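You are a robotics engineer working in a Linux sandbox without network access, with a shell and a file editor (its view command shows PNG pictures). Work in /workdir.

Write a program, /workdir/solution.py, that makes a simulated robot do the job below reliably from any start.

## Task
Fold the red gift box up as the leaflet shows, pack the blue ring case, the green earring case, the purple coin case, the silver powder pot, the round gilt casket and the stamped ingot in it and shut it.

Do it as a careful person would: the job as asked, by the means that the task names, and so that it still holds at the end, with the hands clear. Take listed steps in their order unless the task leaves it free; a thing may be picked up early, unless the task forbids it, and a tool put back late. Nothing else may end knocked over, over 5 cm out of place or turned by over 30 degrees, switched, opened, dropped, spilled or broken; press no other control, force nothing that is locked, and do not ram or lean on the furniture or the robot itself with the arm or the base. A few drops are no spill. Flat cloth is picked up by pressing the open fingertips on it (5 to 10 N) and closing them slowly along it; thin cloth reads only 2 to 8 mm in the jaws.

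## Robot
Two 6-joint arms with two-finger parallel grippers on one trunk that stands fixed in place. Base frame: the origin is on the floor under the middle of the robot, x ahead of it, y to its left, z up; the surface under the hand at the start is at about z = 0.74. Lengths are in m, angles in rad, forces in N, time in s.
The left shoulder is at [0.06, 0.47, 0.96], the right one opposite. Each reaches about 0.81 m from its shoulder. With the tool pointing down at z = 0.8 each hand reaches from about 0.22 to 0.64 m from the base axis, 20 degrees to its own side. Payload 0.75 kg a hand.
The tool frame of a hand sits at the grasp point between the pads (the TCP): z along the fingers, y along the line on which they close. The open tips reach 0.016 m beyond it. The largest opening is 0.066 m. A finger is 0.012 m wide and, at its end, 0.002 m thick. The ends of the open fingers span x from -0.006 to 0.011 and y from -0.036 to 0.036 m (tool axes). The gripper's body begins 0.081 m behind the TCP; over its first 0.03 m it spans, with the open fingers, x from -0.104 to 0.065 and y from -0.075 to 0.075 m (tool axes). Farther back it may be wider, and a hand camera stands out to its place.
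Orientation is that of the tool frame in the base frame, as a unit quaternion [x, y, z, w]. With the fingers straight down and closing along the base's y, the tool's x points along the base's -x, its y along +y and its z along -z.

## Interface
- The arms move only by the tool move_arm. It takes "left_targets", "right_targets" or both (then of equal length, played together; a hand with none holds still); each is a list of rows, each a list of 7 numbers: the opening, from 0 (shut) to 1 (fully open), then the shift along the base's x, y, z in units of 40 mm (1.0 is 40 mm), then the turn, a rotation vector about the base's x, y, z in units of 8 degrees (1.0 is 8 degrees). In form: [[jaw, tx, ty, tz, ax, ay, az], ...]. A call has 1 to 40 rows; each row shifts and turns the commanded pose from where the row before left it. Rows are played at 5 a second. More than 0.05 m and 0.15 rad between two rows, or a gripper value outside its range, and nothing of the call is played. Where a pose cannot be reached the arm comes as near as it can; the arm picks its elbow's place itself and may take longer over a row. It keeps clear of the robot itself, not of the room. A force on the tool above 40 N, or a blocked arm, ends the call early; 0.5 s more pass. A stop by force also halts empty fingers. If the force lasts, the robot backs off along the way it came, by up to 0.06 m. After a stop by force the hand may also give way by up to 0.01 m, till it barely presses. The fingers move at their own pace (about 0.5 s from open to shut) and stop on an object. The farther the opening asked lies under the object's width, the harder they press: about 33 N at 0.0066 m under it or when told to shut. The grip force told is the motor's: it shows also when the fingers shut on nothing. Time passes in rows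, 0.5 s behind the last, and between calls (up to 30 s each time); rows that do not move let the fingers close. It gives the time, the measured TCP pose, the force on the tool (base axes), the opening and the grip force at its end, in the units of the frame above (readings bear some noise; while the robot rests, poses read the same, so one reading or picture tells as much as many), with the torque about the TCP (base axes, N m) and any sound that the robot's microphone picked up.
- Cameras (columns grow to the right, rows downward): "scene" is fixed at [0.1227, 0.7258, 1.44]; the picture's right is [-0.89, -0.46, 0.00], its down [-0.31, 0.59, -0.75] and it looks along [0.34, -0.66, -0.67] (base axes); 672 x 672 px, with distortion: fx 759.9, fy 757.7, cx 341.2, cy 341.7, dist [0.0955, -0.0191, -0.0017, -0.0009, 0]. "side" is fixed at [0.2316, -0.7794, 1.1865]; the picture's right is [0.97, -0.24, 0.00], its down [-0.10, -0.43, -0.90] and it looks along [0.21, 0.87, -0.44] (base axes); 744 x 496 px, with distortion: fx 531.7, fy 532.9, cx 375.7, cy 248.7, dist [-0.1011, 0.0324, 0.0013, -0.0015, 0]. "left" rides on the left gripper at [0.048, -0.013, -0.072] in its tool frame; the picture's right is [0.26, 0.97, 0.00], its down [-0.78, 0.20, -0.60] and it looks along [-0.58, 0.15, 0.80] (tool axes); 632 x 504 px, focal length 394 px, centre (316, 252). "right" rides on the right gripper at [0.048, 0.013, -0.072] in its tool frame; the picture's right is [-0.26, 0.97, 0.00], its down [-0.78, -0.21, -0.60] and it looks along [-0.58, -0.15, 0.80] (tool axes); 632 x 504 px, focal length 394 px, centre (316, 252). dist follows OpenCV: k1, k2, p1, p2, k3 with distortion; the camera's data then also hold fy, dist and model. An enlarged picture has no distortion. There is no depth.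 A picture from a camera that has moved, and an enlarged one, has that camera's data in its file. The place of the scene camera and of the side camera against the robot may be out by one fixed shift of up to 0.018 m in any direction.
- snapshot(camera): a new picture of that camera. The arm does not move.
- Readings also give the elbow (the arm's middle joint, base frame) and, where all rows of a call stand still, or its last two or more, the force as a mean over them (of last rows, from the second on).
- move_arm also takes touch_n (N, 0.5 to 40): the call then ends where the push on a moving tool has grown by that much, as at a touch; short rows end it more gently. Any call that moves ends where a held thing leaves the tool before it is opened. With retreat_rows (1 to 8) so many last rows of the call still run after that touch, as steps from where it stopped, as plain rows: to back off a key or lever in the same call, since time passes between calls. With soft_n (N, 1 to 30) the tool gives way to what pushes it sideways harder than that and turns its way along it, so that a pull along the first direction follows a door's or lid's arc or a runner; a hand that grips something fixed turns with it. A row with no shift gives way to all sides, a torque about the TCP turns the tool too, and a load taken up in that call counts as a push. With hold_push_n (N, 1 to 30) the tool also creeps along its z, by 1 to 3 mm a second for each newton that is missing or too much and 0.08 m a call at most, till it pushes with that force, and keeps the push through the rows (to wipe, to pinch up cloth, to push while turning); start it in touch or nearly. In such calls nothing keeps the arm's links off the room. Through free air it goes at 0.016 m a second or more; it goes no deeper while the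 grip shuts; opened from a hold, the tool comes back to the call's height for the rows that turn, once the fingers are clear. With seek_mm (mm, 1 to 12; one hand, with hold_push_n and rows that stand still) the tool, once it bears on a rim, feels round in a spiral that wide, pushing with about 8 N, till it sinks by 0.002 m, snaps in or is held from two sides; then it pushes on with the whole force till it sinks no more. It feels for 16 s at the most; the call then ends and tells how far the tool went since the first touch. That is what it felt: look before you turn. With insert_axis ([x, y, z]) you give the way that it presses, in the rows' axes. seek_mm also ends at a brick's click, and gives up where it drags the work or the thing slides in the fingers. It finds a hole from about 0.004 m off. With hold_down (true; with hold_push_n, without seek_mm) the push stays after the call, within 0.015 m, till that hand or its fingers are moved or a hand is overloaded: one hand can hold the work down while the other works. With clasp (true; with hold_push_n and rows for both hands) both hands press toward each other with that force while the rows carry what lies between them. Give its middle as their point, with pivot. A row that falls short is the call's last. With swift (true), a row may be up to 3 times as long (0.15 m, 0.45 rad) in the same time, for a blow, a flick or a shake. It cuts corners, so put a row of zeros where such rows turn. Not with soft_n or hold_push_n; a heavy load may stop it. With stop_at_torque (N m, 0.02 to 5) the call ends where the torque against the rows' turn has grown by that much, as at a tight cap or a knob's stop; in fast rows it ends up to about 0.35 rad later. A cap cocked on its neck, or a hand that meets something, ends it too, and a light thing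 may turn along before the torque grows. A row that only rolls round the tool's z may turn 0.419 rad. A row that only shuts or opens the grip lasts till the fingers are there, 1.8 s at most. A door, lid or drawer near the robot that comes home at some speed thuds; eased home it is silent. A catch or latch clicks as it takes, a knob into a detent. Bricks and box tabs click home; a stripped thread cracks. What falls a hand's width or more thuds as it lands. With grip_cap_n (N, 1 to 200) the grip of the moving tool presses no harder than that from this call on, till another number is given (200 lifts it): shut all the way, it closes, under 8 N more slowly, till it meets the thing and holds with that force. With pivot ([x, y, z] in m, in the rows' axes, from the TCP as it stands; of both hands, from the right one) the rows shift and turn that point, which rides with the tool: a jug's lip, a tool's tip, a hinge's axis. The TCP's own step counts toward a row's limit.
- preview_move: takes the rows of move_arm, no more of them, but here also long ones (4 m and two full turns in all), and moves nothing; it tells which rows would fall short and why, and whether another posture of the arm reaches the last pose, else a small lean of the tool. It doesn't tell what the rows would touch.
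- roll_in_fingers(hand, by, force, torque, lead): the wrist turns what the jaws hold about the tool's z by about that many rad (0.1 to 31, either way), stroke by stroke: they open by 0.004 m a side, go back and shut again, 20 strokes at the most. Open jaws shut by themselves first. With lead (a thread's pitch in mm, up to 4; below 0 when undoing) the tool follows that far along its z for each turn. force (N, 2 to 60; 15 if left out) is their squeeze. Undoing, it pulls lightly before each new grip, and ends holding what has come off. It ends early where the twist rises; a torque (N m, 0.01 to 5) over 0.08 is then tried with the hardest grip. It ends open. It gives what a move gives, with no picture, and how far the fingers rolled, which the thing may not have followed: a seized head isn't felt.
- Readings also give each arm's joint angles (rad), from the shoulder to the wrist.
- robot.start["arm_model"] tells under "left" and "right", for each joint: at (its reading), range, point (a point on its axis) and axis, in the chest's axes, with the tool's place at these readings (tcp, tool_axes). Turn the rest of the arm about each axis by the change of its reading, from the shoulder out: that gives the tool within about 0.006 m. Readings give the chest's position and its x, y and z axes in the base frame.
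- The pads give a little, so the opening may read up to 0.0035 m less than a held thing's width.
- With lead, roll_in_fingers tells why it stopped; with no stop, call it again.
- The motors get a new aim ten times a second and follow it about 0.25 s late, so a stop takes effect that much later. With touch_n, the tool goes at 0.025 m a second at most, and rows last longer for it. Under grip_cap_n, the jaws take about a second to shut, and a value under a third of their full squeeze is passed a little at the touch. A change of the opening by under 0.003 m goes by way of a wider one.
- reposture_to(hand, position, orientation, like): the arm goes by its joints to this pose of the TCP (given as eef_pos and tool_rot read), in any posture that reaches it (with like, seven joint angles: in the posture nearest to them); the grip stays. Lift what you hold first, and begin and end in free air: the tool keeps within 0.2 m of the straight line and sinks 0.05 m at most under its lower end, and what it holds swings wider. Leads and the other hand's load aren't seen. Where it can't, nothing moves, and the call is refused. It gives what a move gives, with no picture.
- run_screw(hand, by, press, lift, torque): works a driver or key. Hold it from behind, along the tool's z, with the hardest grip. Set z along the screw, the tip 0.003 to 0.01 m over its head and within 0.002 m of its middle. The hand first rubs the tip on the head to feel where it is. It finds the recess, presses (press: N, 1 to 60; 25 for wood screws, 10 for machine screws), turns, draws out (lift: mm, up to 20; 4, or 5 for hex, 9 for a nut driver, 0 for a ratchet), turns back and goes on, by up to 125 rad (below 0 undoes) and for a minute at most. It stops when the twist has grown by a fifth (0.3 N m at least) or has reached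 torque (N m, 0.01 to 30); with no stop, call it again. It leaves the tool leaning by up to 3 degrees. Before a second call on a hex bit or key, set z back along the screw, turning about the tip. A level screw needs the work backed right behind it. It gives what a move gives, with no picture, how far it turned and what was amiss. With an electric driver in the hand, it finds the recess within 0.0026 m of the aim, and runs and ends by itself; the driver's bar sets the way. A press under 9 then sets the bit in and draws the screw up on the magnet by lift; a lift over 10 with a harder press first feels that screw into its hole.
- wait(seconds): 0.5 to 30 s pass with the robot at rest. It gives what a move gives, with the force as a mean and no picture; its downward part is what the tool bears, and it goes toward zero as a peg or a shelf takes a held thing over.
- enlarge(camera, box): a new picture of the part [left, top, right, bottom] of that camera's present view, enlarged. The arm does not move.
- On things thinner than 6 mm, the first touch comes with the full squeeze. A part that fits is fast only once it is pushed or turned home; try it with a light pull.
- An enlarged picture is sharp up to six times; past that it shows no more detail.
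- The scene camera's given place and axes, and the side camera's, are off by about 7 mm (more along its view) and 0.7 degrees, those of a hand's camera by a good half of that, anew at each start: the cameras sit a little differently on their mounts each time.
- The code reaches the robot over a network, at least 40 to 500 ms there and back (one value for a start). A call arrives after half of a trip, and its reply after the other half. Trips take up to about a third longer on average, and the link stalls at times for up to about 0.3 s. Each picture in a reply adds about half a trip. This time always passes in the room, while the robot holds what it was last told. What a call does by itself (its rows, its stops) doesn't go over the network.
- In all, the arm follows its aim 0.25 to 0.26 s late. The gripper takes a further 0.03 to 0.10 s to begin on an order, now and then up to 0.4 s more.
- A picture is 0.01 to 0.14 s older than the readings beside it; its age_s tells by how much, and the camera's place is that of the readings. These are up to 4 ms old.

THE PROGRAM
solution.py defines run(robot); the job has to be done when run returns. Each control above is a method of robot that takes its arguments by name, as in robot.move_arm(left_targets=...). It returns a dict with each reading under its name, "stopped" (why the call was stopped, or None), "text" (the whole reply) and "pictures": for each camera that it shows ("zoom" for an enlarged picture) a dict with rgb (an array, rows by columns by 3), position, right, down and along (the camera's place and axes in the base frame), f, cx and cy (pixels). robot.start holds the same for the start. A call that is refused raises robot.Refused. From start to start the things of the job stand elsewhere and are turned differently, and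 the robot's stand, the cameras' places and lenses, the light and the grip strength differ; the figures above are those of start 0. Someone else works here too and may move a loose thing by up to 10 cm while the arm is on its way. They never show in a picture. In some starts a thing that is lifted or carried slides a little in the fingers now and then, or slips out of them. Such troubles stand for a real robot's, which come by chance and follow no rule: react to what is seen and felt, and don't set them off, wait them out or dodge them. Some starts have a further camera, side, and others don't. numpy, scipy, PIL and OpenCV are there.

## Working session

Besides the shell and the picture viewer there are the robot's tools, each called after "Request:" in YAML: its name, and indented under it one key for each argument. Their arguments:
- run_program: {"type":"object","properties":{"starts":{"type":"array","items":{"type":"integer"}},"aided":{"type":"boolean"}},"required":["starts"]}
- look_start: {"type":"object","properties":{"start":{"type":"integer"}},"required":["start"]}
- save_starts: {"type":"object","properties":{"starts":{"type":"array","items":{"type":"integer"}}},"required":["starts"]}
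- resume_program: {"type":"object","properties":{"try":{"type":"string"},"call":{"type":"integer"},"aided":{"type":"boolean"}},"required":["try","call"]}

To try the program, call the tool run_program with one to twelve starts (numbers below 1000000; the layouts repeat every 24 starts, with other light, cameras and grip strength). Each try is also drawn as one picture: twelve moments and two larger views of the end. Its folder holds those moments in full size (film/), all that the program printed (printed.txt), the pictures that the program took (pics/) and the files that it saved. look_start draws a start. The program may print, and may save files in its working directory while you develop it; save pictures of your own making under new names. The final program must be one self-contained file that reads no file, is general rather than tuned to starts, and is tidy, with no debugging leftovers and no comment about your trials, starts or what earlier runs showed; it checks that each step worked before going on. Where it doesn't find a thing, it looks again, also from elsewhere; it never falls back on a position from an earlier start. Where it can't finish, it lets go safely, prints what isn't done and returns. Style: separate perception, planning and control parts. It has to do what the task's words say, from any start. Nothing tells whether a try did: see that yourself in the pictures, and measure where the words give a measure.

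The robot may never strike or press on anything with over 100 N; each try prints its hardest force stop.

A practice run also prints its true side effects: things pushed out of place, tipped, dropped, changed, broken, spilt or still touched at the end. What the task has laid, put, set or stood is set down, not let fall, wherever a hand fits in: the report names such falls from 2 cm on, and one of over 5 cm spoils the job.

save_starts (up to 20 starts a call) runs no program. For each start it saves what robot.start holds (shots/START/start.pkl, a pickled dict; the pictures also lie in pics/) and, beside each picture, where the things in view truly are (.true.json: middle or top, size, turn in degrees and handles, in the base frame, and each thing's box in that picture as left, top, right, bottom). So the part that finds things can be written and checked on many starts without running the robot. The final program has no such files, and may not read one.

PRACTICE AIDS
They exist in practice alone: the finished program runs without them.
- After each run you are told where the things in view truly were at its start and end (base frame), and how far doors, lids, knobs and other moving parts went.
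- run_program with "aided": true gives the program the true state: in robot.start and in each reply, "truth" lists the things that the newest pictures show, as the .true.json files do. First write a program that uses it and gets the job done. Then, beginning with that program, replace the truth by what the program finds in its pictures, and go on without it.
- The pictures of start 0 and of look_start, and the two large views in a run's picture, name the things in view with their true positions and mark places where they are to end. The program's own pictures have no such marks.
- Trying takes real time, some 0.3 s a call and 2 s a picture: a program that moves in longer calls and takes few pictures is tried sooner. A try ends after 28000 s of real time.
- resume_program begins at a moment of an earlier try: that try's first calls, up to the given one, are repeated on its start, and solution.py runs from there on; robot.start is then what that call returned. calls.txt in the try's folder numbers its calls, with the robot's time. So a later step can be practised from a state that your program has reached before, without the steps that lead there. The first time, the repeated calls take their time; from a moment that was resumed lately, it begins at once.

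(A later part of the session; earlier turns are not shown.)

```bash
cd /workdir && cat src/fold.py
```

```text
FLAPS={'side+':((96.6,0),(1,0),46.4,40),'side-':((-96.6,0),(-1,0),46.4,40),'wing+':((92,194),(1,0),38.5,8),'wing-':((-92,194),(-1,0),38.5,8),
       'flap':((0,244),(0,1),38.5,20),'inner':((0,-119.5),(0,-1),49.5,10),'front':((0,-69),(0,-1),47,0)}
def rest_after(angle): return 0.6*max(0.0,angle-13)
def fold_for(rest): return rest/0.6+13
def touch_gap(width,inset,angle,tilt):
    """The opening (mm) at which the outer finger touches a flap, the inner tip standing inset mm inside the crease."""
    a,t=np.radians([angle,tilt]); r=np.linspace(0,width,60)
    x=inset+r*np.cos(a)+1.5*np.sin(a); z=r*np.sin(a)-1.5-1.5*np.cos(a)-1.8*np.sin(t)
    across,up=x*np.cos(t)+z*np.sin(t),z*np.cos(t)-x*np.sin(t)
    return across[up>=min(0,up.max())].max()
def reaches(hand,poses,margin=0.014):
    for p,R in poses:
        q=hand.solve(p+margin*unit((p-shoulder(hand.name))*[1,1,0]),R)
        if q is None or hand.solve(p,R) is None or hand.solve(p,R)[1]>1.16: return False
    return True
class Grip:
    """Tool poses astride one crease: the inner fingertip stands on the card and is the pivot."""
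    def __init__(s,job,hand,at,out,along,lean,width=0):
        s.job=job; s.hand=hand; s.at=at; s.way=out; s.along=along; s.lean=lean; s.width=width; s.place()
    def place(s):
        s.out=s.job.way(*s.way); s.axis=np.cross(s.out,UP); c=s.job.at(*s.at,THICK)
        s.home=s.axis*np.sign(s.axis@(shoulder(s.hand.name)-c)); s.crease=c+s.home*s.along/1000
        lam=np.radians(s.lean); z=-UP*np.cos(lam)-s.home*np.sin(lam); x=s.home*np.cos(lam)-UP*np.sin(lam); s.R=np.stack([x,np.cross(z,x),z],1)
    def pivot(s,inset): return s.crease-s.out*inset/1000
    def pose(s,inset,gap,tilt,lift=0.0):
        T=turn(s.axis*np.radians(tilt))
        return s.pivot(inset)+(T@(s.out*gap/2-s.R[:,0]*5*np.sign(s.lean))+UP*(lift+1.8*max(0,np.sin(np.radians(tilt)))))/1000,T@s.R
    def settle(s,inset,gap,tilt):
        """Takes the place where the fingertips have come to stand as the pivot."""
        s.crease=s.crease+np.clip(s.hand.now()[0]-s.pose(inset,gap,tilt)[0],-0.004,0.004)
def choose_grip(job,name,keys,hands=None,least=4):
    at,out,width,along=FLAPS[name]
    for lean in range(least,40,2):
        for hand in hands or job.arms.hands:
            g=Grip(job,hand,at,out,along,lean,width)
            if reaches(hand,keys(g)): return g
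    raise Failed(f'no hand reaches the {name}')
def crease_keys(g): return [g.pose(10,62,-4),g.pose(10,62,0,55),g.pose(14,38,50),g.pose(44,30,42),g.pose(44,66,0,55)]
def land(J,g,inset,gap,tilt,force):
    A,h=J.arms,g.hand
    A.move({h:h.line(*g.pose(inset,gap,tilt,55),gap=gap/1000)+h.line(*g.pose(inset,gap,tilt,7),speed=0.1)},learn=True,grip_cap_n=30); g.idle=h.T.copy()
    A.move({h:h.line(*g.pose(inset,gap,tilt),n=2,push=-UP*10,at=g.pivot(inset-6))},tag='land')
    g.settle(inset,gap,tilt)
    return h.line(*g.pose(inset,gap,tilt),n=1,push=-UP*force,at=g.pivot(inset-6))
def leave(J,g,inset,gap,tilt):
    A,h=J.arms,g.hand; wide=min(66,gap+14)
    A.move({h:h.line(*g.pose(inset,gap,tilt,2),n=1,push=np.zeros(3))+h.line(*g.pose(inset,wide,tilt,5),n=2,gap=wide/1000)+h.line(*g.pose(inset,wide,0,55),speed=0.12,gap=WIDE)},grip_cap_n=30)
    if A.blocked: A.move({h:h.line(h.aimed()[0]+UP*0.02,gap=WIDE)+h.line(*g.pose(inset,66,0,55))})
def prise(J,g,rest,trim):
    A,h=J.arms,g.hand; P=J.P
    edge=g.width*np.cos(np.radians(rest))+1.5*np.sin(np.radians(rest)); inset=min(P['a1'] if rest<8 else P['a2'],59.5-edge); gap=inset+edge+6.5
    tilt=-np.degrees(3/gap)-0.8+trim if rest<8 else -1.5
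    rows=land(J,g,inset,gap,tilt,P['F'])
    for _ in range(6):
        lever=-(h.T-g.idle)@g.axis; print('   lever',round(lever,2),'tilt',round(tilt,1))
        if A.blocked or lever>0.08: break
        tilt+=0.7 if lever<-0.3 else 0.45; A.move({h:h.line(*g.pose(inset,gap,tilt),n=1,push=-UP*10,at=g.pivot(inset-6))},tag='level'); g.settle(inset,gap,tilt)
        rows=h.line(*g.pose(inset,gap,tilt),n=1,push=-UP*P['F'],at=g.pivot(inset-6))
    if A.blocked: leave(J,g,inset,gap,tilt); return rest
    A.move({h:rows+h.line(*g.pose(inset,inset+edge,tilt),n=3,gap=0)+h.stay(1)},grip_cap_n=P['N'],tag='shut')
    if A.blocked or h.opening*1000<edge-8: leave(J,g,inset,h.opening*1000,tilt); return rest
    rise=np.degrees(np.arctan2(g.width*np.sin(np.radians(rest))-1.5,inset+edge))-tilt
    def held(t):
        inside=inset*np.interp(t,[15,45],[1,0.4]); psi=np.radians(rise+t); angle=psi+np.arcsin(inside/g.width*np.sin(psi))
        return np.degrees(angle),inside,(inside*np.cos(psi)+g.width*np.cos(angle-psi))*np.cos(np.radians(rise))-1
    tilts=np.linspace(tilt,P['tilt'],10)[1:]; drags=np.interp(tilts,[tilt,5,40],[0,2,P['drag']]); poses=[g.pose(held(t)[1]+d,held(t)[2],t) for t,d in zip(tilts,drags)]; told=np.array([held(t)[2]-12 for t in tilts])/1000; angle,inset,gap=held(tilts[-1])
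    A.move({h:h.path(poses[:2],gap=told[:2],push=-UP*P['F']-g.out*P['pull'],at=g.pivot(-14))+h.path(poses[2:],gap=told[2:])},tag=f'turn->{angle:.0f},{gap:.0f}')
    tilt=np.degrees(rotvec(h.now()[1]@g.R.T)@g.axis); gap=h.opening*1000; g.crease=g.crease-g.out*P['drag']/1000; g.settle(inset,gap,tilt)
    leave(J,g,inset,gap,tilt)
    return rest_after(angle)
def wrap(J,g,rest,goal,dwell=0):
    A,h=J.arms,g.hand; P=J.P
    edge=g.width*np.cos(np.radians(rest))+1.5; inset=min(g.width+1,61-edge); gap=66
    top=min(goal,146 if inset<g.width-12 else 178)
    angles=np.linspace(rest,top,22)[1:]; tilts=np.interp(angles,[rest,rest+10,min(rest+58,122),135,180],[3,15,42,42,P['end']])
    gaps=np.array([touch_gap(g.width,inset,a,t) for a,t in zip(angles,tilts)])
    rows=land(J,g,inset,gap,0,P['Fw'])
    if A.blocked: leave(J,g,inset,gap,0); return rest
    poses=[g.pose(inset,w,t) for w,t in zip(gaps,tilts)]; told=(gaps-np.linspace(1,2,len(gaps)))/1000
    rows+=h.line(*g.pose(inset,inset+edge,2),n=1,gap=(inset+edge+3)/1000)+h.path(poses[:13],gap=told[:13],push=-UP*(P['Fw']+2),at=g.pivot(inset-10))
    A.move({h:rows+h.path(poses[13:],gap=told[13:],push=-UP*(P['Fw']+5),at=g.pivot(inset-gaps[-1]*0.5))},tag=f'wrap a{inset:.0f}->{top:.0f},{gaps[-1]:.0f}')
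    if A.blocked: leave(J,g,inset,h.opening*1000,20); return rest_after(top-20)
    if dwell: A.read(J.robot.wait(seconds=dwell)); A.n+=1; h_=A.report(h,f'dwell{dwell}')
    A.move({h:h.path(poses[-2::-3],gap=gaps[-2::-3]/1000,push=-UP*6,at=g.pivot(inset))+h.line(*g.pose(inset,66,0,55),speed=0.12,gap=WIDE,push=np.zeros(3))})
    return rest_after(top)
def angle_of(J,name):
    a=J.est.angles(); return a[name]+(a['top'] if name=='inner' else 0)
def locate(J,h,watch=None):
    """Looks from where the hand is, then from farther off, till the picture shows the box."""
    A,E=J.arms,J.est
    if A.look(h,watch=watch): return True
    back=h.aimed(); point=J.middle_of(watch) if watch else J.at(0,30,0); k=-h.side
    for az,pitch,roll in((45,75,0),(75,62,45),(20,62,-60)):
        pose=J.viewpoint(h,point,0.25,aim(az*k,pitch,roll*k))
        if h.solve(*pose) is None: continue
        A.move({h:h.line(h.aimed()[0]+UP*0.03,gap=WIDE)+h.swing(*pose)},learn=True); E.disturb(0.012,4)
        if A.look(h,watch=watch): A.move({h:h.swing(back[0]+UP*0.03,back[1])+h.line(*back)},learn=True); return True
    raise Failed('the box is not where it should be')
def crease(J,name,target,goal,dwell=0,home=None):
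    A,E=J.arms,J.est; g=choose_grip(J,name,crease_keys); h=g.hand; print('==',name,h.name,'lean',g.lean); trim=0
    A.move({h:h.swing(*g.pose(10,62,0,85),gap=WIDE)+h.line(*g.pose(10,62,0,55))},learn=True); locate(J,h)
    for _ in range(8):
        rest=angle_of(J,name)
        if rest>=target: break
        if home is not None and np.any(np.abs(E.x[E.BOX]-home)>(0.022,0.03,0.14)):
            A.move({h:h.line(h.aimed()[0]+UP*0.04)}); park(J,h); settle_at(J,home,'side-'); g=choose_grip(J,name,crease_keys); h=g.hand
            A.move({h:h.swing(*g.pose(10,62,0,85),gap=WIDE)+h.line(*g.pose(10,62,0,55))},learn=True); locate(J,h)
        g=choose_grip(J,name,crease_keys,[h],g.lean)
        guess=prise(J,g,rest,trim) if rest<J.P['sw'] else wrap(J,g,rest,goal,dwell)
        E.disturb(0.007,2.5)
        if name=='inner': E.expect('top',guess/2-3,3); E.expect(name,guess/2-3,20)
        else: E.expect(name,guess,30)
        if name[:4]=='side' and guess>75:
            for ear in('fear','bear'): E.expect(ear+name[-1],-6,5)
        locate(J,h,name); print('   guess',round(guess)); trim-=0.4
        if rest>60 and angle_of(J,name)<rest+2: break
    A.move({h:h.line(h.aimed()[0]+UP*0.04)})
def park(J,*hands):
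    J.arms.move({h:h.swing(*J.home(h)) for h in hands})
    for h in hands:
        if h.trusted is not None: J.arms.repose(h,*J.home(h))
def choose_hold(J,h,at,least,height=0):
    for tilt,lean in sorted(((t,l) for t in range(least,50,4) for l in range(0,30,4)),key=lambda c:np.hypot(*c)):
        g=Grip(J,h,at,(0,h.side),0,lean); g.tilt=-tilt; g.crease=g.crease+UP*height/1000
        if reaches(h,[g.pose(0,0,-tilt),g.pose(0,0,-tilt,75)]): return g
    raise Failed(f'the {h.name} hand cannot hold the card down')
def hold(J,g,force,lean=np.zeros(3)):
    A,h=J.arms,g.hand
    A.move({h:h.swing(*g.pose(0,0,g.tilt,75),gap=0.0)+h.line(*g.pose(0,0,g.tilt,8))},learn=True,grip_cap_n=30)
    A.move({h:h.line(*g.pose(0,0,g.tilt),n=2,push=-UP*7)},tag='land'); g.settle(0,0,g.tilt)
    return {h:h.line(*g.pose(0,0,g.tilt),n=1,push=lean-UP*force)}
def let_go(J,*hands):
    for h in hands: h.goal=h.q
    J.arms.move({h:h.line(h.aimed()[0]+UP*0.003,n=1,push=np.zeros(3))+h.line(h.aimed()[0]+UP*0.075) for h in hands})
def wall_pose(g,angle,depth,back=0.0,tilt=None):
    a=np.radians(angle); r=g.width-depth+back
    return g.pose(-r*np.cos(a),0,angle-90 if tilt is None else tilt,r*np.sin(a)-1.5)
def carry(J,to,name,hands=None):
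    """Slides the box to a new place, holding it by a standing wall."""
    A,E=J.arms,J.est; to=np.array(to,float)
    def moved(pose,u):
        b0=E.x[E.BOX]; b=b0+(to-b0)*u; T=rot_z(b[2]-b0[2]); return np.r_[b[:2],0]+T@(pose[0]-np.r_[b0[:2],0]),T@pose[1]
    angle=E.angles()[name]; keys=lambda g:[p for d in(0,70) for p in(wall_pose(g,angle,20,d),moved(wall_pose(g,angle,20,d),1))]
    g=choose_grip(J,name,keys,hands,0); h=g.hand; print('== carry',h.name,g.lean,E.x[E.BOX],to); grasp=wall_pose(g,angle,20)
    A.move({h:h.swing(*wall_pose(g,angle,20,70),gap=0.04)+h.line(*wall_pose(g,angle,20,30))},learn=True,grip_cap_n=30)
    A.move({h:h.line(*grasp)+h.stay(3,gap=0)},tag='grasp')
    start=h.now(); n=int(max(np.linalg.norm(moved(start,1)[0]-start[0])/0.012,abs(to[2]-E.x[32])/0.05))+1
    A.move({h:h.path([moved(start,k/n) for k in range(1,n+1)])},tag='carry')
    end=h.now(); yaw=rotvec(end[1]@start[1].T)[2]; E.disturb(0.004,2,np.r_[(end[0]+rot_z(yaw)@(np.r_[E.x[30:32],0]-start[0]))[:2],E.x[32]+yaw]); print('   felt',E.x[E.BOX])
    A.move({h:h.stay(2,gap=0.03)+h.line(end[0]-end[1][:,2]*0.08,gap=WIDE)}); locate(J,h)
    return h
def ear_pose(J,name,angle,flip,lean,back=0.0):
    s=1 if name[-1]=='+' else -1; end=1 if name[0]=='b' else -1
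    R,t=panel_poses({'side'+name[-1]:87,name:angle})[name]; RB,pB=J.est.box(); r=42 if end<0 else 38
    tool=RB@R@rot_z(np.radians(lean))@frame([-s,0,0],[0,0,flip])
    return pB+RB@(R@np.array([s*(96.6+26),end*(66+r),1.5])/1000+t)-tool[:,2]*back/1000,tool
def fold_ear(J,h,name,dwell=0):
    A,E=J.arms,J.est; side='side'+name[-1]; top=J.P['ear']; start=E.angles()[name]
    def poser(flip,first,last): return lambda a,b=0:ear_pose(J,name,a,flip,np.interp(a,[70,top],[first,last]),b)
    def fits(way):
        pose=poser(*way); poses=[pose(start,90),pose(80,70)]+[pose(a) for a in np.linspace(start,top,7)]
        if not reaches(h,poses): return False
        qs=np.array([h.solve(*p) for p in poses[2:]]); return np.abs(np.diff(qs,axis=0)).max()<1 and np.abs(qs[:,5]).max()<2.98
    leans=(0,-6,6,-12,12,-18,18,-24,24); ways=sorted(((f,a,b) for f in(1,-1) for a in leans for b in leans),key=lambda w:abs(w[1]-w[2])+0.4*abs(w[1])+0.4*abs(w[2]))
    way=next(filter(fits,ways),None); print('==',name,h.name,way)
    if way is None: raise Failed('ear out of reach')
    pose=poser(*way)
    A.move({h:h.line(h.aimed()[0]*[1,1,0]+UP*max(h.aimed()[0][2],pose(0,90)[0][2]))+h.swing(*pose(start,90),gap=WIDE)+h.line(*pose(start,55))},learn=True,grip_cap_n=12); A.look(h)
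    A.move({h:h.line(*pose(start),gap=0.04)+h.stay(4,gap=0)},tag='grasp')
    A.move({h:h.path([pose(a) for a in np.linspace(start,top,22)[1:]])},tag='roll')
    if dwell: A.read(J.robot.wait(seconds=dwell)); A.n+=1; h_=A.report(h,f'dwell{dwell}')
    rest=rest_after(top)
    A.move({h:h.path([pose(a) for a in np.linspace(top,rest,9)[1:]])+h.stay(2,gap=0.026)+h.line(*pose(rest,30))+h.line(*pose(rest,70),gap=WIDE)+h.stay(1)},tag='off')
    E.disturb(0.004,1.5); E.expect(name,rest,30); E.expect(side,E.angles()[side],4); locate(J,h,name)
def sweep(g,keys,step=7):
    """Steps along keys of (Y, height, gap, tilt, push along Y, push down) for the inner fingertip."""
    h=g.hand; steps=[]; keys=np.array([tuple(k)+(0,)*(6-len(k)) for k in keys],float); sign=-g.way[1]
    for a,b in zip(keys,keys[1:]):
        n=int(max(np.hypot(*(b-a)[:2]),abs(b-a)[3]*1.3,abs(b-a)[2]/1.5)/step)+1; between=[a+(b-a)*k/n for k in range(1,n+1)]
        steps+=h.path([across(g,*k[:4]) for k in between],gap=[k[2]/1000 for k in between],push=g.job.way(0,b[4],-b[5]))
    return steps
def trace(g,keys,step=5,jaws=None,**kw):
    keys=np.array([k[:4] for k in keys],float); way=[]
    for a,b in zip(keys,keys[1:]):
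        n=int(max(np.hypot(*(b-a)[:2]),abs(b-a)[3]*1.1,abs(b-a)[2]/1.5)/step)+1; way+=[a+(b-a)*k/n for k in range(1,n+1)]
    return g.job.arms.follow(g.hand,[across(g,*k) for k in way],[k[2]/1000 for k in way] if jaws is None else jaws,**kw)
def across(g,y,z,gap,tilt): return g.pose((g.at[1]-y)*g.way[1],gap,tilt,z-3)
RAISE=[(y+22,z+20,30,-42) for y,z in((-182,34),(-180,6),(-154,6),(-149,26),(-139,47),(-120,69),(-96,82),(-70,87),(-64,87),(-100,85),(-135,80),(-178,78))]
def roll_keys(s):
    keys=[(-156,98,30,-42),(-140,44,0,-42),(-122,42,0,-42),(-104,46+s/3,0,-42),(-86,52+s*0.8,20,-42,2,0)]
    for top,inner,more,tilt,clear,side,down in((0,20,0,-40,25,8,1),(40,22,1,-36,12,7,6),(75,25,2,-24,4,3,11),(95,40,3,-10,0,0,12),(95,65,5,-3,-0.5,0,12),(92,88,10,0,-0.5,0,12)):
        t,a=np.radians([top,top+inner]); y,z=np.array([-69,48.5])+7*np.array([np.sin(t),np.cos(t)])+(s+more)*np.array([np.sin(a),np.cos(a)])+1.5*np.array([-np.cos(a),np.sin(a)])
        keys.append((y,z,(y+70.5)/np.cos(np.radians(tilt))+clear,tilt,side,down))
    return keys
def front_grip(J): return choose_grip(J,'front',lambda g:[across(g,*k[:4]) for k in RAISE+roll_keys(14)],[J.right],0)
def raise_front(J):
    A,h=J.arms,J.right; g=front_grip(J); print('== raise lean',g.lean)
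    A.move({h:h.swing(*across(g,-160,85,30,-42),gap=WIDE)+h.stay(1)},learn=True); A.look(h); g.place()
    A.move({h:h.line(*across(g,*RAISE[0]),gap=0.03)},learn=True,grip_cap_n=40)
    for i,j in((0,2),(2,4),(4,8),(8,11)): A.move({h:sweep(g,RAISE[i:j+1],7 if j<9 else 14)},tag=f'raise{j}')
def roll_front(J,s):
    A,E,h=J.arms,J.est,J.right; g=front_grip(J); keys=roll_keys(s); print('== roll',s,g.lean)
    A.move({h:h.line(*across(g,*keys[0]))+sweep(g,keys[:2],14)},learn=True,grip_cap_n=40)
    for i,j in((1,4),(4,5),(5,6),(6,7),(7,8),(8,9),(9,10)):
        if not trace(g,keys[i:j+1],4 if j>4 else 7,most=20,tag=f'roll{j}'): break
    finish_roll(J,g,keys[-1])
def finish_roll(J,g,key):
    A,E,h=J.arms,J.est,J.right; y,z=key[:2]; A.zoom('side',J.at(0,-69,30),0.1)
    if not A.blocked:
        A.move({h:h.stay(5,gap=0)},tag='nip',grip_cap_n=14); trace(g,[key,(y-1,z,9,0)],jaws=0,exact=True,tag='true')
        if not A.clicks: trace(g,[key,(y-1,z-6,9,0)],2,jaws=0,most=24,tag='down')
        if not A.clicks: A.move({h:h.stay(4,gap=0)},tag='squeeze',grip_cap_n=33); trace(g,[key,(y-3,z-6,9,8)],4,jaws=0,most=24,tag='rock')
    h.strain=np.zeros(6); h.goal=h.q; p,R=h.aimed()
    A.move({h:h.stay(2,push=np.zeros(3))+h.line(p+J.way(0,0.004),gap=0.034)+h.stay(1)+h.line(p+UP*0.085,gap=WIDE)},tag='off',grip_cap_n=30); A.zoom('side',J.at(0,-69,30),0.1)
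    E.disturb(0.004,1.5)
def lid_point(back,lid,along,out=0.0):
    """Y and height (mm) of a point off the lid's outside, so far along it from its hinge."""
    b=np.radians(back); a=np.radians(back+lid)
    return np.array([69,1.5])+47*np.array([np.cos(b),np.sin(b)])+along*np.array([np.cos(a),np.sin(a)])+out*np.array([np.sin(a),-np.cos(a)])
def lift_lid(J,top=45):
    A,E,h=J.arms,J.est,J.left; fold=E.angles()['flap']
    def pose(g,angle,back=0):
        tilt=np.interp(angle,[0,top],[fold-90,fold-90+top-12]); y,z=lid_point(angle,0,128)+(20+back)*np.array([-np.sin(np.radians(tilt)),np.cos(np.radians(tilt))])
        return g.pose(244-y,0,tilt,z-3)
    g=choose_grip(J,'flap',lambda g:[pose(g,0),pose(g,0,70),pose(g,top),pose(g,20,60)],[h],0); print('== lift lid',g.lean)
    A.move({h:h.swing(*pose(g,0,70),gap=WIDE)},learn=True); locate(J,h); g.place()
    A.move({h:h.line(*pose(g,0),gap=0.03)+h.stay(4,gap=0)},grip_cap_n=10,tag='grasp')
    A.move({h:h.path([pose(g,a) for a in np.linspace(0,top,12)[1:]])},tag='lift'); A.zoom('side',J.at(0,100,50),0.18)
    A.move({h:h.path([pose(g,a) for a in np.linspace(top,19,6)[1:]])+h.stay(2,gap=0.04)+h.line(*pose(g,19,60),gap=WIDE)},tag='lower'); A.zoom('side',J.at(0,100,50),0.18)
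def shut_lid(J):
    A,E,L,R=J.arms,J.est,J.left,J.right
    on=lambda back,lid,along,tilt,*push:(*lid_point(back,lid,along,1.5),0,tilt,*push)
    up=[(262,110,0,-50),(250,22,0,-50),(222,22,0,-50)]+[on(b,b/12,88,-50,-1,0) for b in(15,30,45,60,75,92)]
    over=[up[-1]]+[on(92,a,np.interp(a,[8,90],[88,112]),np.interp(a,[8,90],[-50,-40]),-2,a/30) for a in(20,35,50,66)]
    down=[over[-1],on(91,76,108,-41,-2,4)]; home=[down[-1],on(90,84,110,-40,-2,6),on(90,91,112,-40,-2,10)]
    g=choose_grip(J,'flap',lambda g:[across(g,*k[:4]) for k in up+over+home],[L],0)
    stop=[(-95,100,0,-40),(-84,28,0,-40),(-73,28,0,-40)]; guide=[stop[-1],(-80,45,0,-40),(-74,57,0,-40),(-53,56,0,-40)]; away=[guide[-1],(-75,58,0,-40),(-80,45,0,-40),stop[-1]]
    f=choose_grip(J,'front',lambda g:[across(g,*k[:4]) for k in stop+guide],[R],0); print('== shut',g.lean,f.lean)
    A.move({L:L.swing(across(g,*up[0])[0]+UP*0.05,across(g,*up[0])[1],gap=0)+L.line(*across(g,*up[0])),R:R.swing(*across(f,*stop[0]),gap=0)},learn=True,grip_cap_n=30)
    A.move({L:sweep(g,up[:2],14),R:sweep(f,stop,12)},learn=True)
    for keys in(up[1:5],up[4:],over[:3],over[2:]): trace(g,keys,7,chunk=3,most=12,tag='lid')
    A.zoom('side',J.at(0,-20,50),0.14)
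    trace(f,guide,6,most=10,tag='guide',exact=True); trace(g,down,4,most=12,tag='in'); A.zoom('side',J.at(0,-20,50),0.14)
    R.strain=np.zeros(6); A.move({R:sweep(f,away,8)},tag='away'); trace(g,home,4,most=15,tag='home',exact=True); A.zoom('side',J.at(0,-20,50),0.14)
    L.strain[1:]=0; A.move({L:L.stay(2,push=-UP*24)+L.stay(15)},tag='press'); L.strain=np.zeros(6)
    A.move({L:L.stay(2,push=np.zeros(3))+L.line(L.aimed()[0]+J.way(0,0.01,0.02),speed=0.04)},tag='ease'); A.zoom('side',J.at(0,-20,50),0.14)
    A.move({L:L.line(L.aimed()[0]+J.way(0,0.07,0.10)),R:R.line(R.aimed()[0]+J.way(0,-0.04,0.05))},tag='off')
def hold_pose(point,closing,lean):
    y=np.array([np.cos(closing),np.sin(closing),0]); return point,frame(turn(y*np.radians(lean))@-UP,y)
def pack(J,h,item,slot):
    A,E=J.arms,J.est; at=np.r_[item['centre'][:2],TABLE+0.006]; to=J.at(*slot,9); yaw=np.radians(item['yaw']); ways=[]
    turns=np.radians(np.arange(0,360,15)) if item['round'] else yaw+np.radians([90,270] if item['size'][0]>item['size'][1] else[0,90,180,270])
    for a in turns:
        for b in E.x[32]+np.array([-np.pi,0]):
            for lean in range(-32,33,4):
                poses=[hold_pose(at+UP*z,a,lean) for z in(0,0.07)]+[hold_pose(to+UP*z,b,lean) for z in(0.09,0)]
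                if reaches(h,poses) and max(abs(h.solve(*p)[5]) for p in poses)<2.9:
                    ways.append((abs(lean)+3*abs(h.solve(*poses[1])[5])+3*abs(h.solve(*poses[2])[5]),a,b,lean))
    if not ways: raise Failed('item out of reach')
    _,a,b,lean=min(ways); print('== pack',item['name'],np.degrees([a,b]).round(),lean)
    A.move({h:h.swing(*hold_pose(at+UP*0.13,a,lean),gap=WIDE)+h.line(at+UP*0.045)},learn=True,grip_cap_n=25); A.dump(h,'item'); A.snap(h)
    A.move({h:h.line(at)+h.stay(5,gap=0)},tag='grasp'); wide=h.opening
    A.move({h:h.line(at+UP*0.13)+h.swing(*hold_pose(to+UP*0.13,b,lean))+h.line(to+UP*0.06)},learn=True,tag='over')
    A.move({h:h.line(to,speed=0.07,push=-UP*3)},tag='set')
    A.move({h:h.stay(3,gap=wide+0.008,push=np.zeros(3))+h.line(to+UP*0.12)},tag='left')
def settle_at(J,to,name,hands=None,slack=(0.008,0.008,0.05)):
    if np.any(np.abs(J.est.x[J.est.BOX]-to)>slack): carry(J,to,name,hands); park(J,J.left,J.right)
def slide(J,to):
    """Drags the flat blank to a new place under one fingertip of each hand."""
    A,E=J.arms,J.est; b0=E.x[E.BOX].copy(); spots={J.left:np.array([0,0.18,0.003]),J.right:np.array([0,-0.092,0.003])}; tool={}
    def place(h,u): b=b0+(to-b0)*u; return np.r_[b[:2],TABLE]+rot_z(b[2])@spots[h]
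    for h in spots:
        d=place(h,0.5)-shoulder(h.name); options=[aim(np.degrees(np.arctan2(d[1],d[0])),pitch) for pitch in range(80,50,-3)]
        tool[h]=next((R for R in options if reaches(h,[(place(h,u)+UP*z,R) for u in(0,1) for z in(0,0.08)])),None)
        if tool[h] is None: raise Failed('the blank is out of reach')
    print('== slide',[round(np.degrees(np.arccos(-R[2,2]))) for R in tool.values()],b0)
    A.move({h:h.swing(place(h,0)+UP*0.08,R,gap=0)+h.line(place(h,0)+UP*0.008) for h,R in tool.items()},learn=True,grip_cap_n=30)
    A.move({h:h.line(place(h,0),n=2,push=-UP*8) for h in spots},tag='land'); start={h:h.now()[0] for h in spots}; n=int(max(np.linalg.norm(place(h,1)-place(h,0)) for h in spots)/0.009)+2
    steps={}
    for h,R in tool.items():
        way=[(start[h]+place(h,k/n)-place(h,0),R) for k in range(1,n+1)]; steps[h]=h.path(way[:2],push=unit(way[-1][0]-start[h])*3-UP*10)+h.path(way[2:]+way[-1:])
    A.move(steps,tag='drag')
    ends=[place(h,0)+h.now()[0]-start[h] for h in spots]; d=ends[0]-ends[1]; yaw=np.arctan2(-d[0],d[1])
    E.disturb(0.008,2,np.r_[(ends[1]-rot_z(yaw)@spots[J.right])[:2],yaw]); print('   felt',E.x[E.BOX]); let_go(J,*spots)
    A.move({h:h.swing(*J.view_of(h,J.at(0,180 if h.side>0 else -70,0),0.25,aim(-45*h.side,75)),gap=WIDE) for h in spots},learn=True)
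    for h in spots: locate(J,h)
```

```bash
cd /workdir && cat src/more1.py src/dev.py e16.py; cat mk.sh lg.sh lg2.sh; ls runs | tail -12
```

```text
def find_table_edge(shots):
    """The table's near edge as x = a + b*y, from (view, camera pose) pairs."""
    xs=np.arange(0.235,0.385,0.001); ys=np.arange(-0.46,0.46,0.004); X,Y=np.meshgrid(xs,ys); P=np.stack([X,Y,np.full_like(X,TABLE)],-1); total=np.zeros(X.shape,np.float32)
    for v,cam in shots:
        uv=v.pixels(P,cam); im=np.log(v.sample(v.rgb,uv)+8); ok=v.inside(uv)&((P-cam[1])@cam[0][:,2]>0.05)&(v.sample(v.red,uv)<0.1)
        near,far=np.roll(im,3,1),np.roll(im,-3,1); wood=(far[...,0]-far[...,2]>0.12)&(far[...,1]>np.log(75))
        step=np.clip((far-near)@[0.5,0.5,0]+1.5*((far-near)@[1,0,-1]),0,0.6)*wood*np.roll(ok,3,1)*np.roll(ok,-3,1)
        total[:,3:-3]+=step[:,3:-3]
    best=(0,)
    for b in np.arange(-0.012,0.0121,0.004):
        score=cv2.warpAffine(total,np.array([[1,b*4,b*ys[0]*1000],[0,1,0]]),total.shape[::-1],flags=cv2.INTER_LINEAR|cv2.WARP_INVERSE_MAP).sum(0); score=cv2.blur(score[None],(5,1))[0]
        if score.max()>best[0]: best=(score.max(),xs[score.argmax()],b,np.median(score))
    return best

def front_point(front,r,out=0.0):
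    a=np.radians(front); return np.array([-69,1.5])+r*np.array([-np.cos(a),np.sin(a)])+out*np.array([-np.sin(a),-np.cos(a)])
def clamp_key(front,top,short):
    e=np.radians(front+top); return(*(front_point(front,47)+short*np.array([-np.cos(e),np.sin(e)])),0,front+top-90)
def outer_key(y,z,gap,tilt): return y+gap*np.cos(np.radians(tilt)),z-gap*np.sin(np.radians(tilt)),gap,tilt
PLOUGH=[outer_key(y,z,30,-42) for y,z in((-182,34),(-180,6),(-154,6),(-149,24),(-139,45),(-124,62))]
def bend_keys(end,short): return [clamp_key(46,8,short),clamp_key(38,35,short+0.5),clamp_key(26,65,short+1),clamp_key(14,95,short+2),clamp_key(5,end,short+3)]
LOOSE=[outer_key(y,z,66,t) for y,z,t in((-150,75,-42),(-136,22,-42),(-124,4.5,-42),(-110,4.5,-42),(-104,20,-44),(-96,31,-48),(-84,39,-52),(-71,41,-52))]
for y,z,tilt in((-36,66,-48),(-39,50,-38),(-42,39,-24),(-50,31,-10),(-56,28,-3),(-60.5,27,0)): LOOSE.append((y,z,(y+70.5)/np.cos(np.radians(tilt)),tilt))
def bend_top(J,end,short):
    A,E,h=J.arms,J.est,J.right; keys=bend_keys(end,short); back=[keys[-1],clamp_key(9,100,2.5),clamp_key(13,76,2)]
    g=choose_grip(J,'front',lambda g:[across(g,*k[:4]) for k in PLOUGH+keys+[clamp_key(13,76,110)]],[h],0); print('== bend',g.lean,end,short)
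    A.move({h:h.swing(*across(g,-160,85,30,-42),gap=WIDE)+h.stay(1)},learn=True); A.look(h); g.place()
    A.move({h:h.line(*across(g,*PLOUGH[0]),gap=0.03)},learn=True,grip_cap_n=40)
    A.move({h:sweep(g,PLOUGH[:3])},tag='under'); trace(g,PLOUGH[2:],7,chunk=3,tag='plough')
    trace(g,[(*clamp_key(48,10,44)[:2],0,-40),clamp_key(48,10,30),clamp_key(46,10,10)],6,jaws=0.022,tag='astride'); trace(g,[clamp_key(46,10,10),keys[0]],4,jaws=0.011,exact=True,tag='deep')
    A.zoom('side',J.at(0,-100,30),0.1); A.move({h:h.stay(4,gap=0)},tag='clamp')
    for i in range(4): trace(g,keys[i:i+2],6,tag=f'bend{i}')
    A.zoom('side',J.at(0,-100,30),0.1); A.read(J.robot.wait(seconds=2.5)); A.n+=1; A.report(h,'dwell'); h.strain=np.zeros(6)
    A.move({h:sweep(g,back)+h.stay(2,gap=0.03)+h.line(*across(g,*clamp_key(13,76,110)),gap=WIDE)},tag='off')
    E.disturb(0.004,1.5); from_truth(J); locate(J,h)
def loose_roll(J):
    A,E,h=J.arms,J.est,J.right; keys=LOOSE; g=choose_grip(J,'front',lambda g:[across(g,*k[:4]) for k in keys],[h],0); print('== loose',g.lean)
    A.move({h:h.line(*across(g,*keys[0]),gap=WIDE)+sweep(g,keys[:2],14)},learn=True,grip_cap_n=40); A.move({h:sweep(g,keys[1:4])})
    for i,j in((3,7),(7,8),(8,9),(9,10),(10,11),(11,13)):
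        if not trace(g,keys[i:j+1],6 if j<9 else 4,tag=f'roll{j}',most=18): break
    finish_roll(J,g,keys[-1])
def overview(J):
    A,E=J.arms,J.est
    for x,y,az,pitch,roll in((0.30,0.30,-25,100,0),(0.42,0.42,0,95,50),(0.44,0.22,-30,92,-55)):
        A.move({h:h.swing(np.array([x,y*h.side,0.97]),aim(az*h.side,pitch,roll*h.side)) for h in A.hands},learn=True)
        for h in A.hands: A.dump(h,'table'); J.shots.append((h.name,h.q,A.snap(h)))
import builtins,json,time,pickle,base64
np.set_printoptions(precision=4,suppress=True,linewidth=200)
def print(*a):
    with open('log.txt','a') as f: builtins.print(*a,file=f)
ALIAS={'left side':'side-','right side':'side+','left front ear':'fear-','right front ear':'fear+','left back ear':'bear-','right back ear':'bear+','front wall':'front','wall top':'top','inner wall':'inner','back wall':'back','lid':'lid','left lid wing':'wing-','right lid wing':'wing+','lid flap':'flap'}
def _note(s,r):
    for t in r.get('truth',[]): s.T[t['name'].replace('red gift box ','')]=t
    if 'truth' in r: s.last=r['truth']
def _true(s):
    L=getattr(s,'last',[]); b=[t for t in L if t['name']=='red gift box']
    return ' '.join(f"{ALIAS[t['name'][13:]]}={t['now']:.0f}" for t in L if 'now' in t and abs(t['now'])>0.7 and t['name'][13:] in ALIAS)+''.join(f" B{t['centre']},{t['yaw']:.0f},t{t['tilt']}" for t in b)
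def _report(s,h,tag):
    p,R=h.aimed(); pn,Rn=h.now(); qc=ik(h.name,*h.cmd); RB,pB=s.est.box()
    with open('data.jsonl','a') as f: f.write(json.dumps(dict(h=h.name,tag=tag,goal=h.goal.tolist(),qc=None if qc is None else qc.tolist(),q=h.q.tolist(),sense=h.sense.tolist(),F=h.F.tolist(),T=h.T.tolist(),t=s.r['t'],load=h.load.tolist()))+'\n')
    f=lambda v,k=1:'['+' '.join(f'{a:.{k}f}' for a in v)+']'
    if tag!='free': print(f"#{s.n} {tag} {h.name[0]} e{f(RB.T@(pn-p)*1000)} r{f(RB.T@np.degrees(rotvec(Rn@R.T)))} F{f(RB.T@h.F,0)} o{h.opening*1000:.1f} g{h.grip:.0f} |",_true(s))
    for l in s.r['text'].split('\n'):
        if not l.startswith(('t:','left_','right_','chest','left joints','right joints','stops so far')): print('   TEXT',l[:200])
def _seen(s,h,view,ok):
    E=s.est; b=E.x[E.BOX]
    print(f'#{s.n} look {h.name[0]}',ok,E.info,E.own or '',f'B[{b[0]:.4f} {b[1]:.4f} {np.degrees(b[2]):.1f}]',' '.join(f'{k}={a:.0f}' for k,a in E.angles().items() if abs(a)>0.7),'|',_true(s))
    cam,ang=E.shown; im=view.rgb.copy()
    for p in outline(view,cam,panel_poses(ang))[1]: cv2.circle(im,tuple(np.round(p*16).astype(int).tolist()),14,(0,255,255),-1,cv2.LINE_AA,4)
    cv2.imwrite(f'ov_{s.n:03d}_{h.name}.jpg',im[:,:,::-1])
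def _zoom(s,cam,P,half):
    if cam not in s.robot.start['pictures']: return
    p=s.robot.start['pictures'][cam]
    d=np.asarray(P)-p['position']; z=d@p['along']; u=d@p['right']/z*p['f']+p['cx']; v=d@p['down']/z*p['f']+p['cy']; k=half/z*p['f']
    H,W=p['rgb'].shape[:2]
    r=s.robot.enlarge(camera=cam,box=[int(max(0,u-k)),int(max(0,v-k)),int(min(W,u+k)),int(min(H,v+k))]); s.n+=1; s.note(r); return r
def _dump(s,h,watch):
    with open('looks.pkl','ab') as f: pickle.dump(dict(n=s.n,h=h.name,q=h.q,opening=h.opening,watch=watch,est={k:v for k,v in s.est.__dict__.items() if k!='shown'}),f)
Arms.dump=_dump;Arms.note=_note;Arms.report=_report;Arms.zoom=_zoom;Arms.seen=_seen
KEYS={0: [0.3268, 0.1336, 0.9996], 1: [0.3229, 0.1442, 1.0485], 2: [0.3979, 0.2885, 1.0736], 3: [0.344, 0.074, 0.9979], 4: [0.3329, 0.1167, 1.016], 5: [0.3923, 0.1407, 0.9776], 6: [0.4352, 0.2692, 0.9967], 7: [0.3402, 0.0934, 1.0222], 8: [0.4315, 0.3505, 1.0445], 9: [0.3302, 0.1257, 1.0545], 10: [0.3354, 0.1098, 0.9993], 11: [0.3738, 0.1856, 0.9681], 12: [0.3305, 0.1244, 1.0437], 13: [0.2841, 0.0487, 1.0396], 14: [0.2737, 0.0919, 1.0631], 15: [0.2673, 0.1114, 1.0687], 16: [0.267, 0.1112, 1.0713], 17: [0.3266, 0.1328, 1.0021], 18: [0.3771, 0.178, 0.9736], 19: [0.3414, 0.0886, 1.0153], 20: [0.3289, 0.128, 0.994], 21: [0.3246, 0.1394, 0.9998], 22: [0.3741, 0.1848, 1.0186], 23: [0.365, 0.2027, 0.9985], 24: [0.3676, 0.1979, 1.0268], 25: [0.3695, 0.1943, 1.0158], 26: [0.3646, 0.2039, 1.0377], 27: [0.3439, 0.0742, 1.0095], 28: [0.3335, 0.1148, 1.0322], 29: [0.3812, 0.1691, 0.9858], 30: [0.3767, 0.1791, 0.9975], 31: [0.3365, 0.1067, 0.9913], 32: [0.3948, 0.3421, 1.0567], 33: [0.3158, 0.1584, 1.0281], 34: [0.2774, 0.0823, 1.0675], 35: [0.3576, 0.2158, 0.9926], 36: [0.3492, 0.6863, 0.9757], 37: [0.3474, 0.0575, 0.9977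], 38: [0.3305, 0.1231, 0.9993], 39: [0.338, 0.1014, 1.0116]}
def which(robot): return min(KEYS,key=lambda s:np.abs(np.array(KEYS[s])-robot.start['left_eef_pos']).sum())
def checkpoint(J,name):
    A=J.arms; st=dict(x=J.est.x,P=J.est.P,last=J.est.last,fingers=J.est.fingers,n=A.n,t=A.r['t'],pos=A.r['left_eef_pos'],k=getattr(J,'k',-1),extra=getattr(J,'extra',None),
        cams={k:{a:np.asarray(b) for a,b in p.items() if a!='rgb' and not isinstance(b,str) and b is not None}|{'shape':p['rgb'].shape} for k,p in J.robot.start['pictures'].items()} if not hasattr(A,'cams') else A.cams,
        hands=[dict(goal=h.goal,cmd=h.cmd,sense=h.sense,bias=h.bias,gap=h.gap,load=h.load) for h in A.hands])
    pickle.dump(st,open(f'ck_{name}.pkl','wb')); print('## checkpoint',name,'call',A.n,'t',A.r['t'])
def restore(robot):
    J=Job(robot); A=J.arms; st=min(pickle.loads(base64.b64decode(CK)),key=lambda st:np.abs(np.array(st['pos'])-robot.start['left_eef_pos']).sum()+np.abs(st['t']-robot.start['t'])*0.001)
    J.est.x,J.est.P,J.est.last,J.est.fingers,A.n,A.cams,J.k,J.extra=st['x'],st['P'],st['last'],st['fingers'],st['n'],st['cams'],st['k'],st['extra']
    for h,d in zip(A.hands,st['hands']): h.__dict__.update(d)
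    print('== restored',st['k'],st['t'],robot.start['t']); return J
def _zoom(s,cam,P,half):
    pics=getattr(s,'cams',None) or {k:dict(p,shape=p['rgb'].shape) for k,p in s.robot.start['pictures'].items()}
    p=pics.get(cam)
    if p is None: cam='scene'; p=pics[cam]
    d=np.asarray(P)-p['position']; z=d@p['along']; u=d@p['right']/z*p['f']+p['cx']; v=d@p['down']/z*p['f']+p['cy']; k=half/z*p['f']; H,W=p['shape'][:2]
    r=s.robot.enlarge(camera=cam,box=[int(max(0,u-k)),int(max(0,v-k)),int(min(W,u+k)),int(min(H,v+k))]); s.n+=1; s.note(r); return r
Arms.zoom=_zoom
_locate=locate
def from_truth(J):
    A,E=J.arms,J.est; A.note(J.robot.snapshot(camera='scene'))
    for k,n in ALIAS.items():
        if k in A.T: E.expect(n,A.T[k]['now'],2)
    b=A.T['red gift box']; t=np.r_[b['centre'][:2],np.radians(b['yaw'])]
    if np.any(np.abs(t-E.x[E.BOX])>(0.008,0.008,0.04)): E.disturb(0.005,2,t)
def locate(J,h,watch=None):
    if J.arms.look(h,watch=watch): return True
    print('   VISION FAILED, truth used'); from_truth(J); J.est.disturb(0.003,1); J.arms.look(h); return True
def stage(f,*a):
    try: f(*a)
    except Failed as e: print('FAILED',e)
def job(J):
    A,E=J.arms,J.est; L,R=A.hands; J.survey(); overview(J); P=J.P; B=(0.405,0.06,0)
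    edge=find_table_edge([(v,E.camera(h,q)) for h,q,v in J.shots]); print('edge',edge); edge=edge[1]
    slide(J,np.array([edge+0.12,0.06,0])); park(J,L,R)
    crease(J,'side-',87,P['side'],4); park(J,L,R); settle_at(J,B,'side-')
    crease(J,'side+',87,P['side'],4,B); park(J,L,R); settle_at(J,(0.395,0.05,0),'side-',slack=(0.012,0.015,0.06))
    A.move(hold(J,choose_hold(J,R,(25,-150),28),14))
    for n in('bear-','bear+'): fold_ear(J,L,n,3)
    park(J,L); let_go(J,R); park(J,R); settle_at(J,(0.405,-0.06,0),'side-'); A.move(hold(J,choose_hold(J,L,(25,200),24),14))
    for n in('fear-','fear+'): fold_ear(J,R,n,3)
    park(J,R); let_go(J,L); park(J,L); settle_at(J,(0.405,-0.06,0),'side-',slack=(0.015,0.015,0.08))
    crease(J,'inner',14,0); park(J,L,R); settle_at(J,(0.405,-0.05,0),'side-',slack=(0.025,0.025,0.12))
    A.move(hold(J,choose_hold(J,L,(10,52),44),20,J.way(0,-2)))
    if P['top']: bend_top(J,*P['top']); loose_roll(J)
    else: raise_front(J); roll_front(J,10)
    from_truth(J); print('clicks',A.clicks); park(J,R); let_go(J,L); park(J,L); a=E.angles()
    if a['front']<80 or a['top']+a['inner']<150: return
    A.move({R:R.swing(*J.view_of(R,J.at(0,0,0),0.25,aim(45,75)))},learn=True); locate(J,R); park(J,R); settle_at(J,(edge+0.113,0.0,0),'side-',slack=(0.005,0.02,0.02))
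    stage(crease,J,'wing-',*P['wing'],3); park(J,L,R); settle_at(J,(0.41,0,0),'side-',slack=(0.012,0.03,0.05))
    for n,t,g in(('wing+',*P['wing']),('flap',*P['flap'])): stage(crease,J,n,t,g,3); park(J,L,R)
    settle_at(J,(0.41,0,0),'side-',slack=(0.012,0.015,0.06))
    A.move(hold(J,choose_hold(J,R,(0,0),22),14)); stage(lift_lid,J); let_go(J,R); park(J,L,R); from_truth(J)
    for h in A.hands: A.move({h:h.swing(*J.view_of(h,J.at(0,0,0),0.27,aim(-45*h.side,75)))},learn=True); locate(J,h); park(J,h)
    shut_lid(J); park(J,L,R); A.read(J.robot.wait(seconds=5)); A.zoom('side',J.at(0,20,50),0.15); A.report(L,'end'); print('clicks',A.clicks)
def run(robot):
    J=Job(robot); J.k=which(robot); i=[0,9,20,2,5,8].index(J.k)
    J.P=dict(a1=11,a2=14,F=19,N=13,tilt=50,Fw=21,end=18,sw=33,ear=157,drag=6,pull=4,side=154,top=((128,0),(128,-2),(122,1),(131,-1),0,(125,-3))[i],flap=((92,168),(82,155))[i%2],wing=((88,166),(88,160))[i//3]); print(J.P)
    try: job(J)
    except Exception as e:
        import traceback; print(traceback.format_exc()[-900:])
#!/bin/bash
# mk.sh eN.py [checkpoint files]
cd /workdir; e=$1; shift; cat src/kin.py src/geo.py src/card.py src/est.py src/ctl.py src/job.py src/fold.py $(ls src/more*.py 2>/dev/null) src/dev.py $e > solution.py
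if [ $# -gt 0 ]; then python3 -c "
import sys,pickle,base64
print('CK=',repr(base64.b64encode(pickle.dumps([pickle.load(open(f,'rb')) for f in sys.argv[1:]])).decode()))" "$@" >> solution.py; fi
python3 -c "import ast;ast.parse(open('solution.py').read())"
#!/bin/bash
# lg.sh RUN START [from-pattern]
f=$(ls -d /workdir/runs/$1_start$2*|head -1)/log.txt
awk -v p="${3:-==}" 'index($0,p){on=1} on' $f | sed -e 's/(the readings are from after the stop)//; s/ ; the commanded.*//; s/; the commanded.*//; s/ [a-z+-]*=-\?1\b//g; s/ B\[0\.[0-9]*, [^t]*t0$//; s/ True / /' | cut -c1-190
#!/bin/bash
# compact log: lg2.sh RUN START [from] : drops estimate angle lists & unrelated truth
./lg.sh "$@" | grep -vE "guess|lever|^ +(File|~|\^|try|Traceback)" | sed -E 's/ r\[[^]]*\]//; s/(\]) ([a-z+-]+=-?[0-9]+ )+\|/\1 |/' | cut -c1-${W:-130}
021_start20
021_start23
021_start5
021_start6
021_start8
021_start9
022_start0
022_start2
022_start20
022_start5
022_start8
022_start9
```

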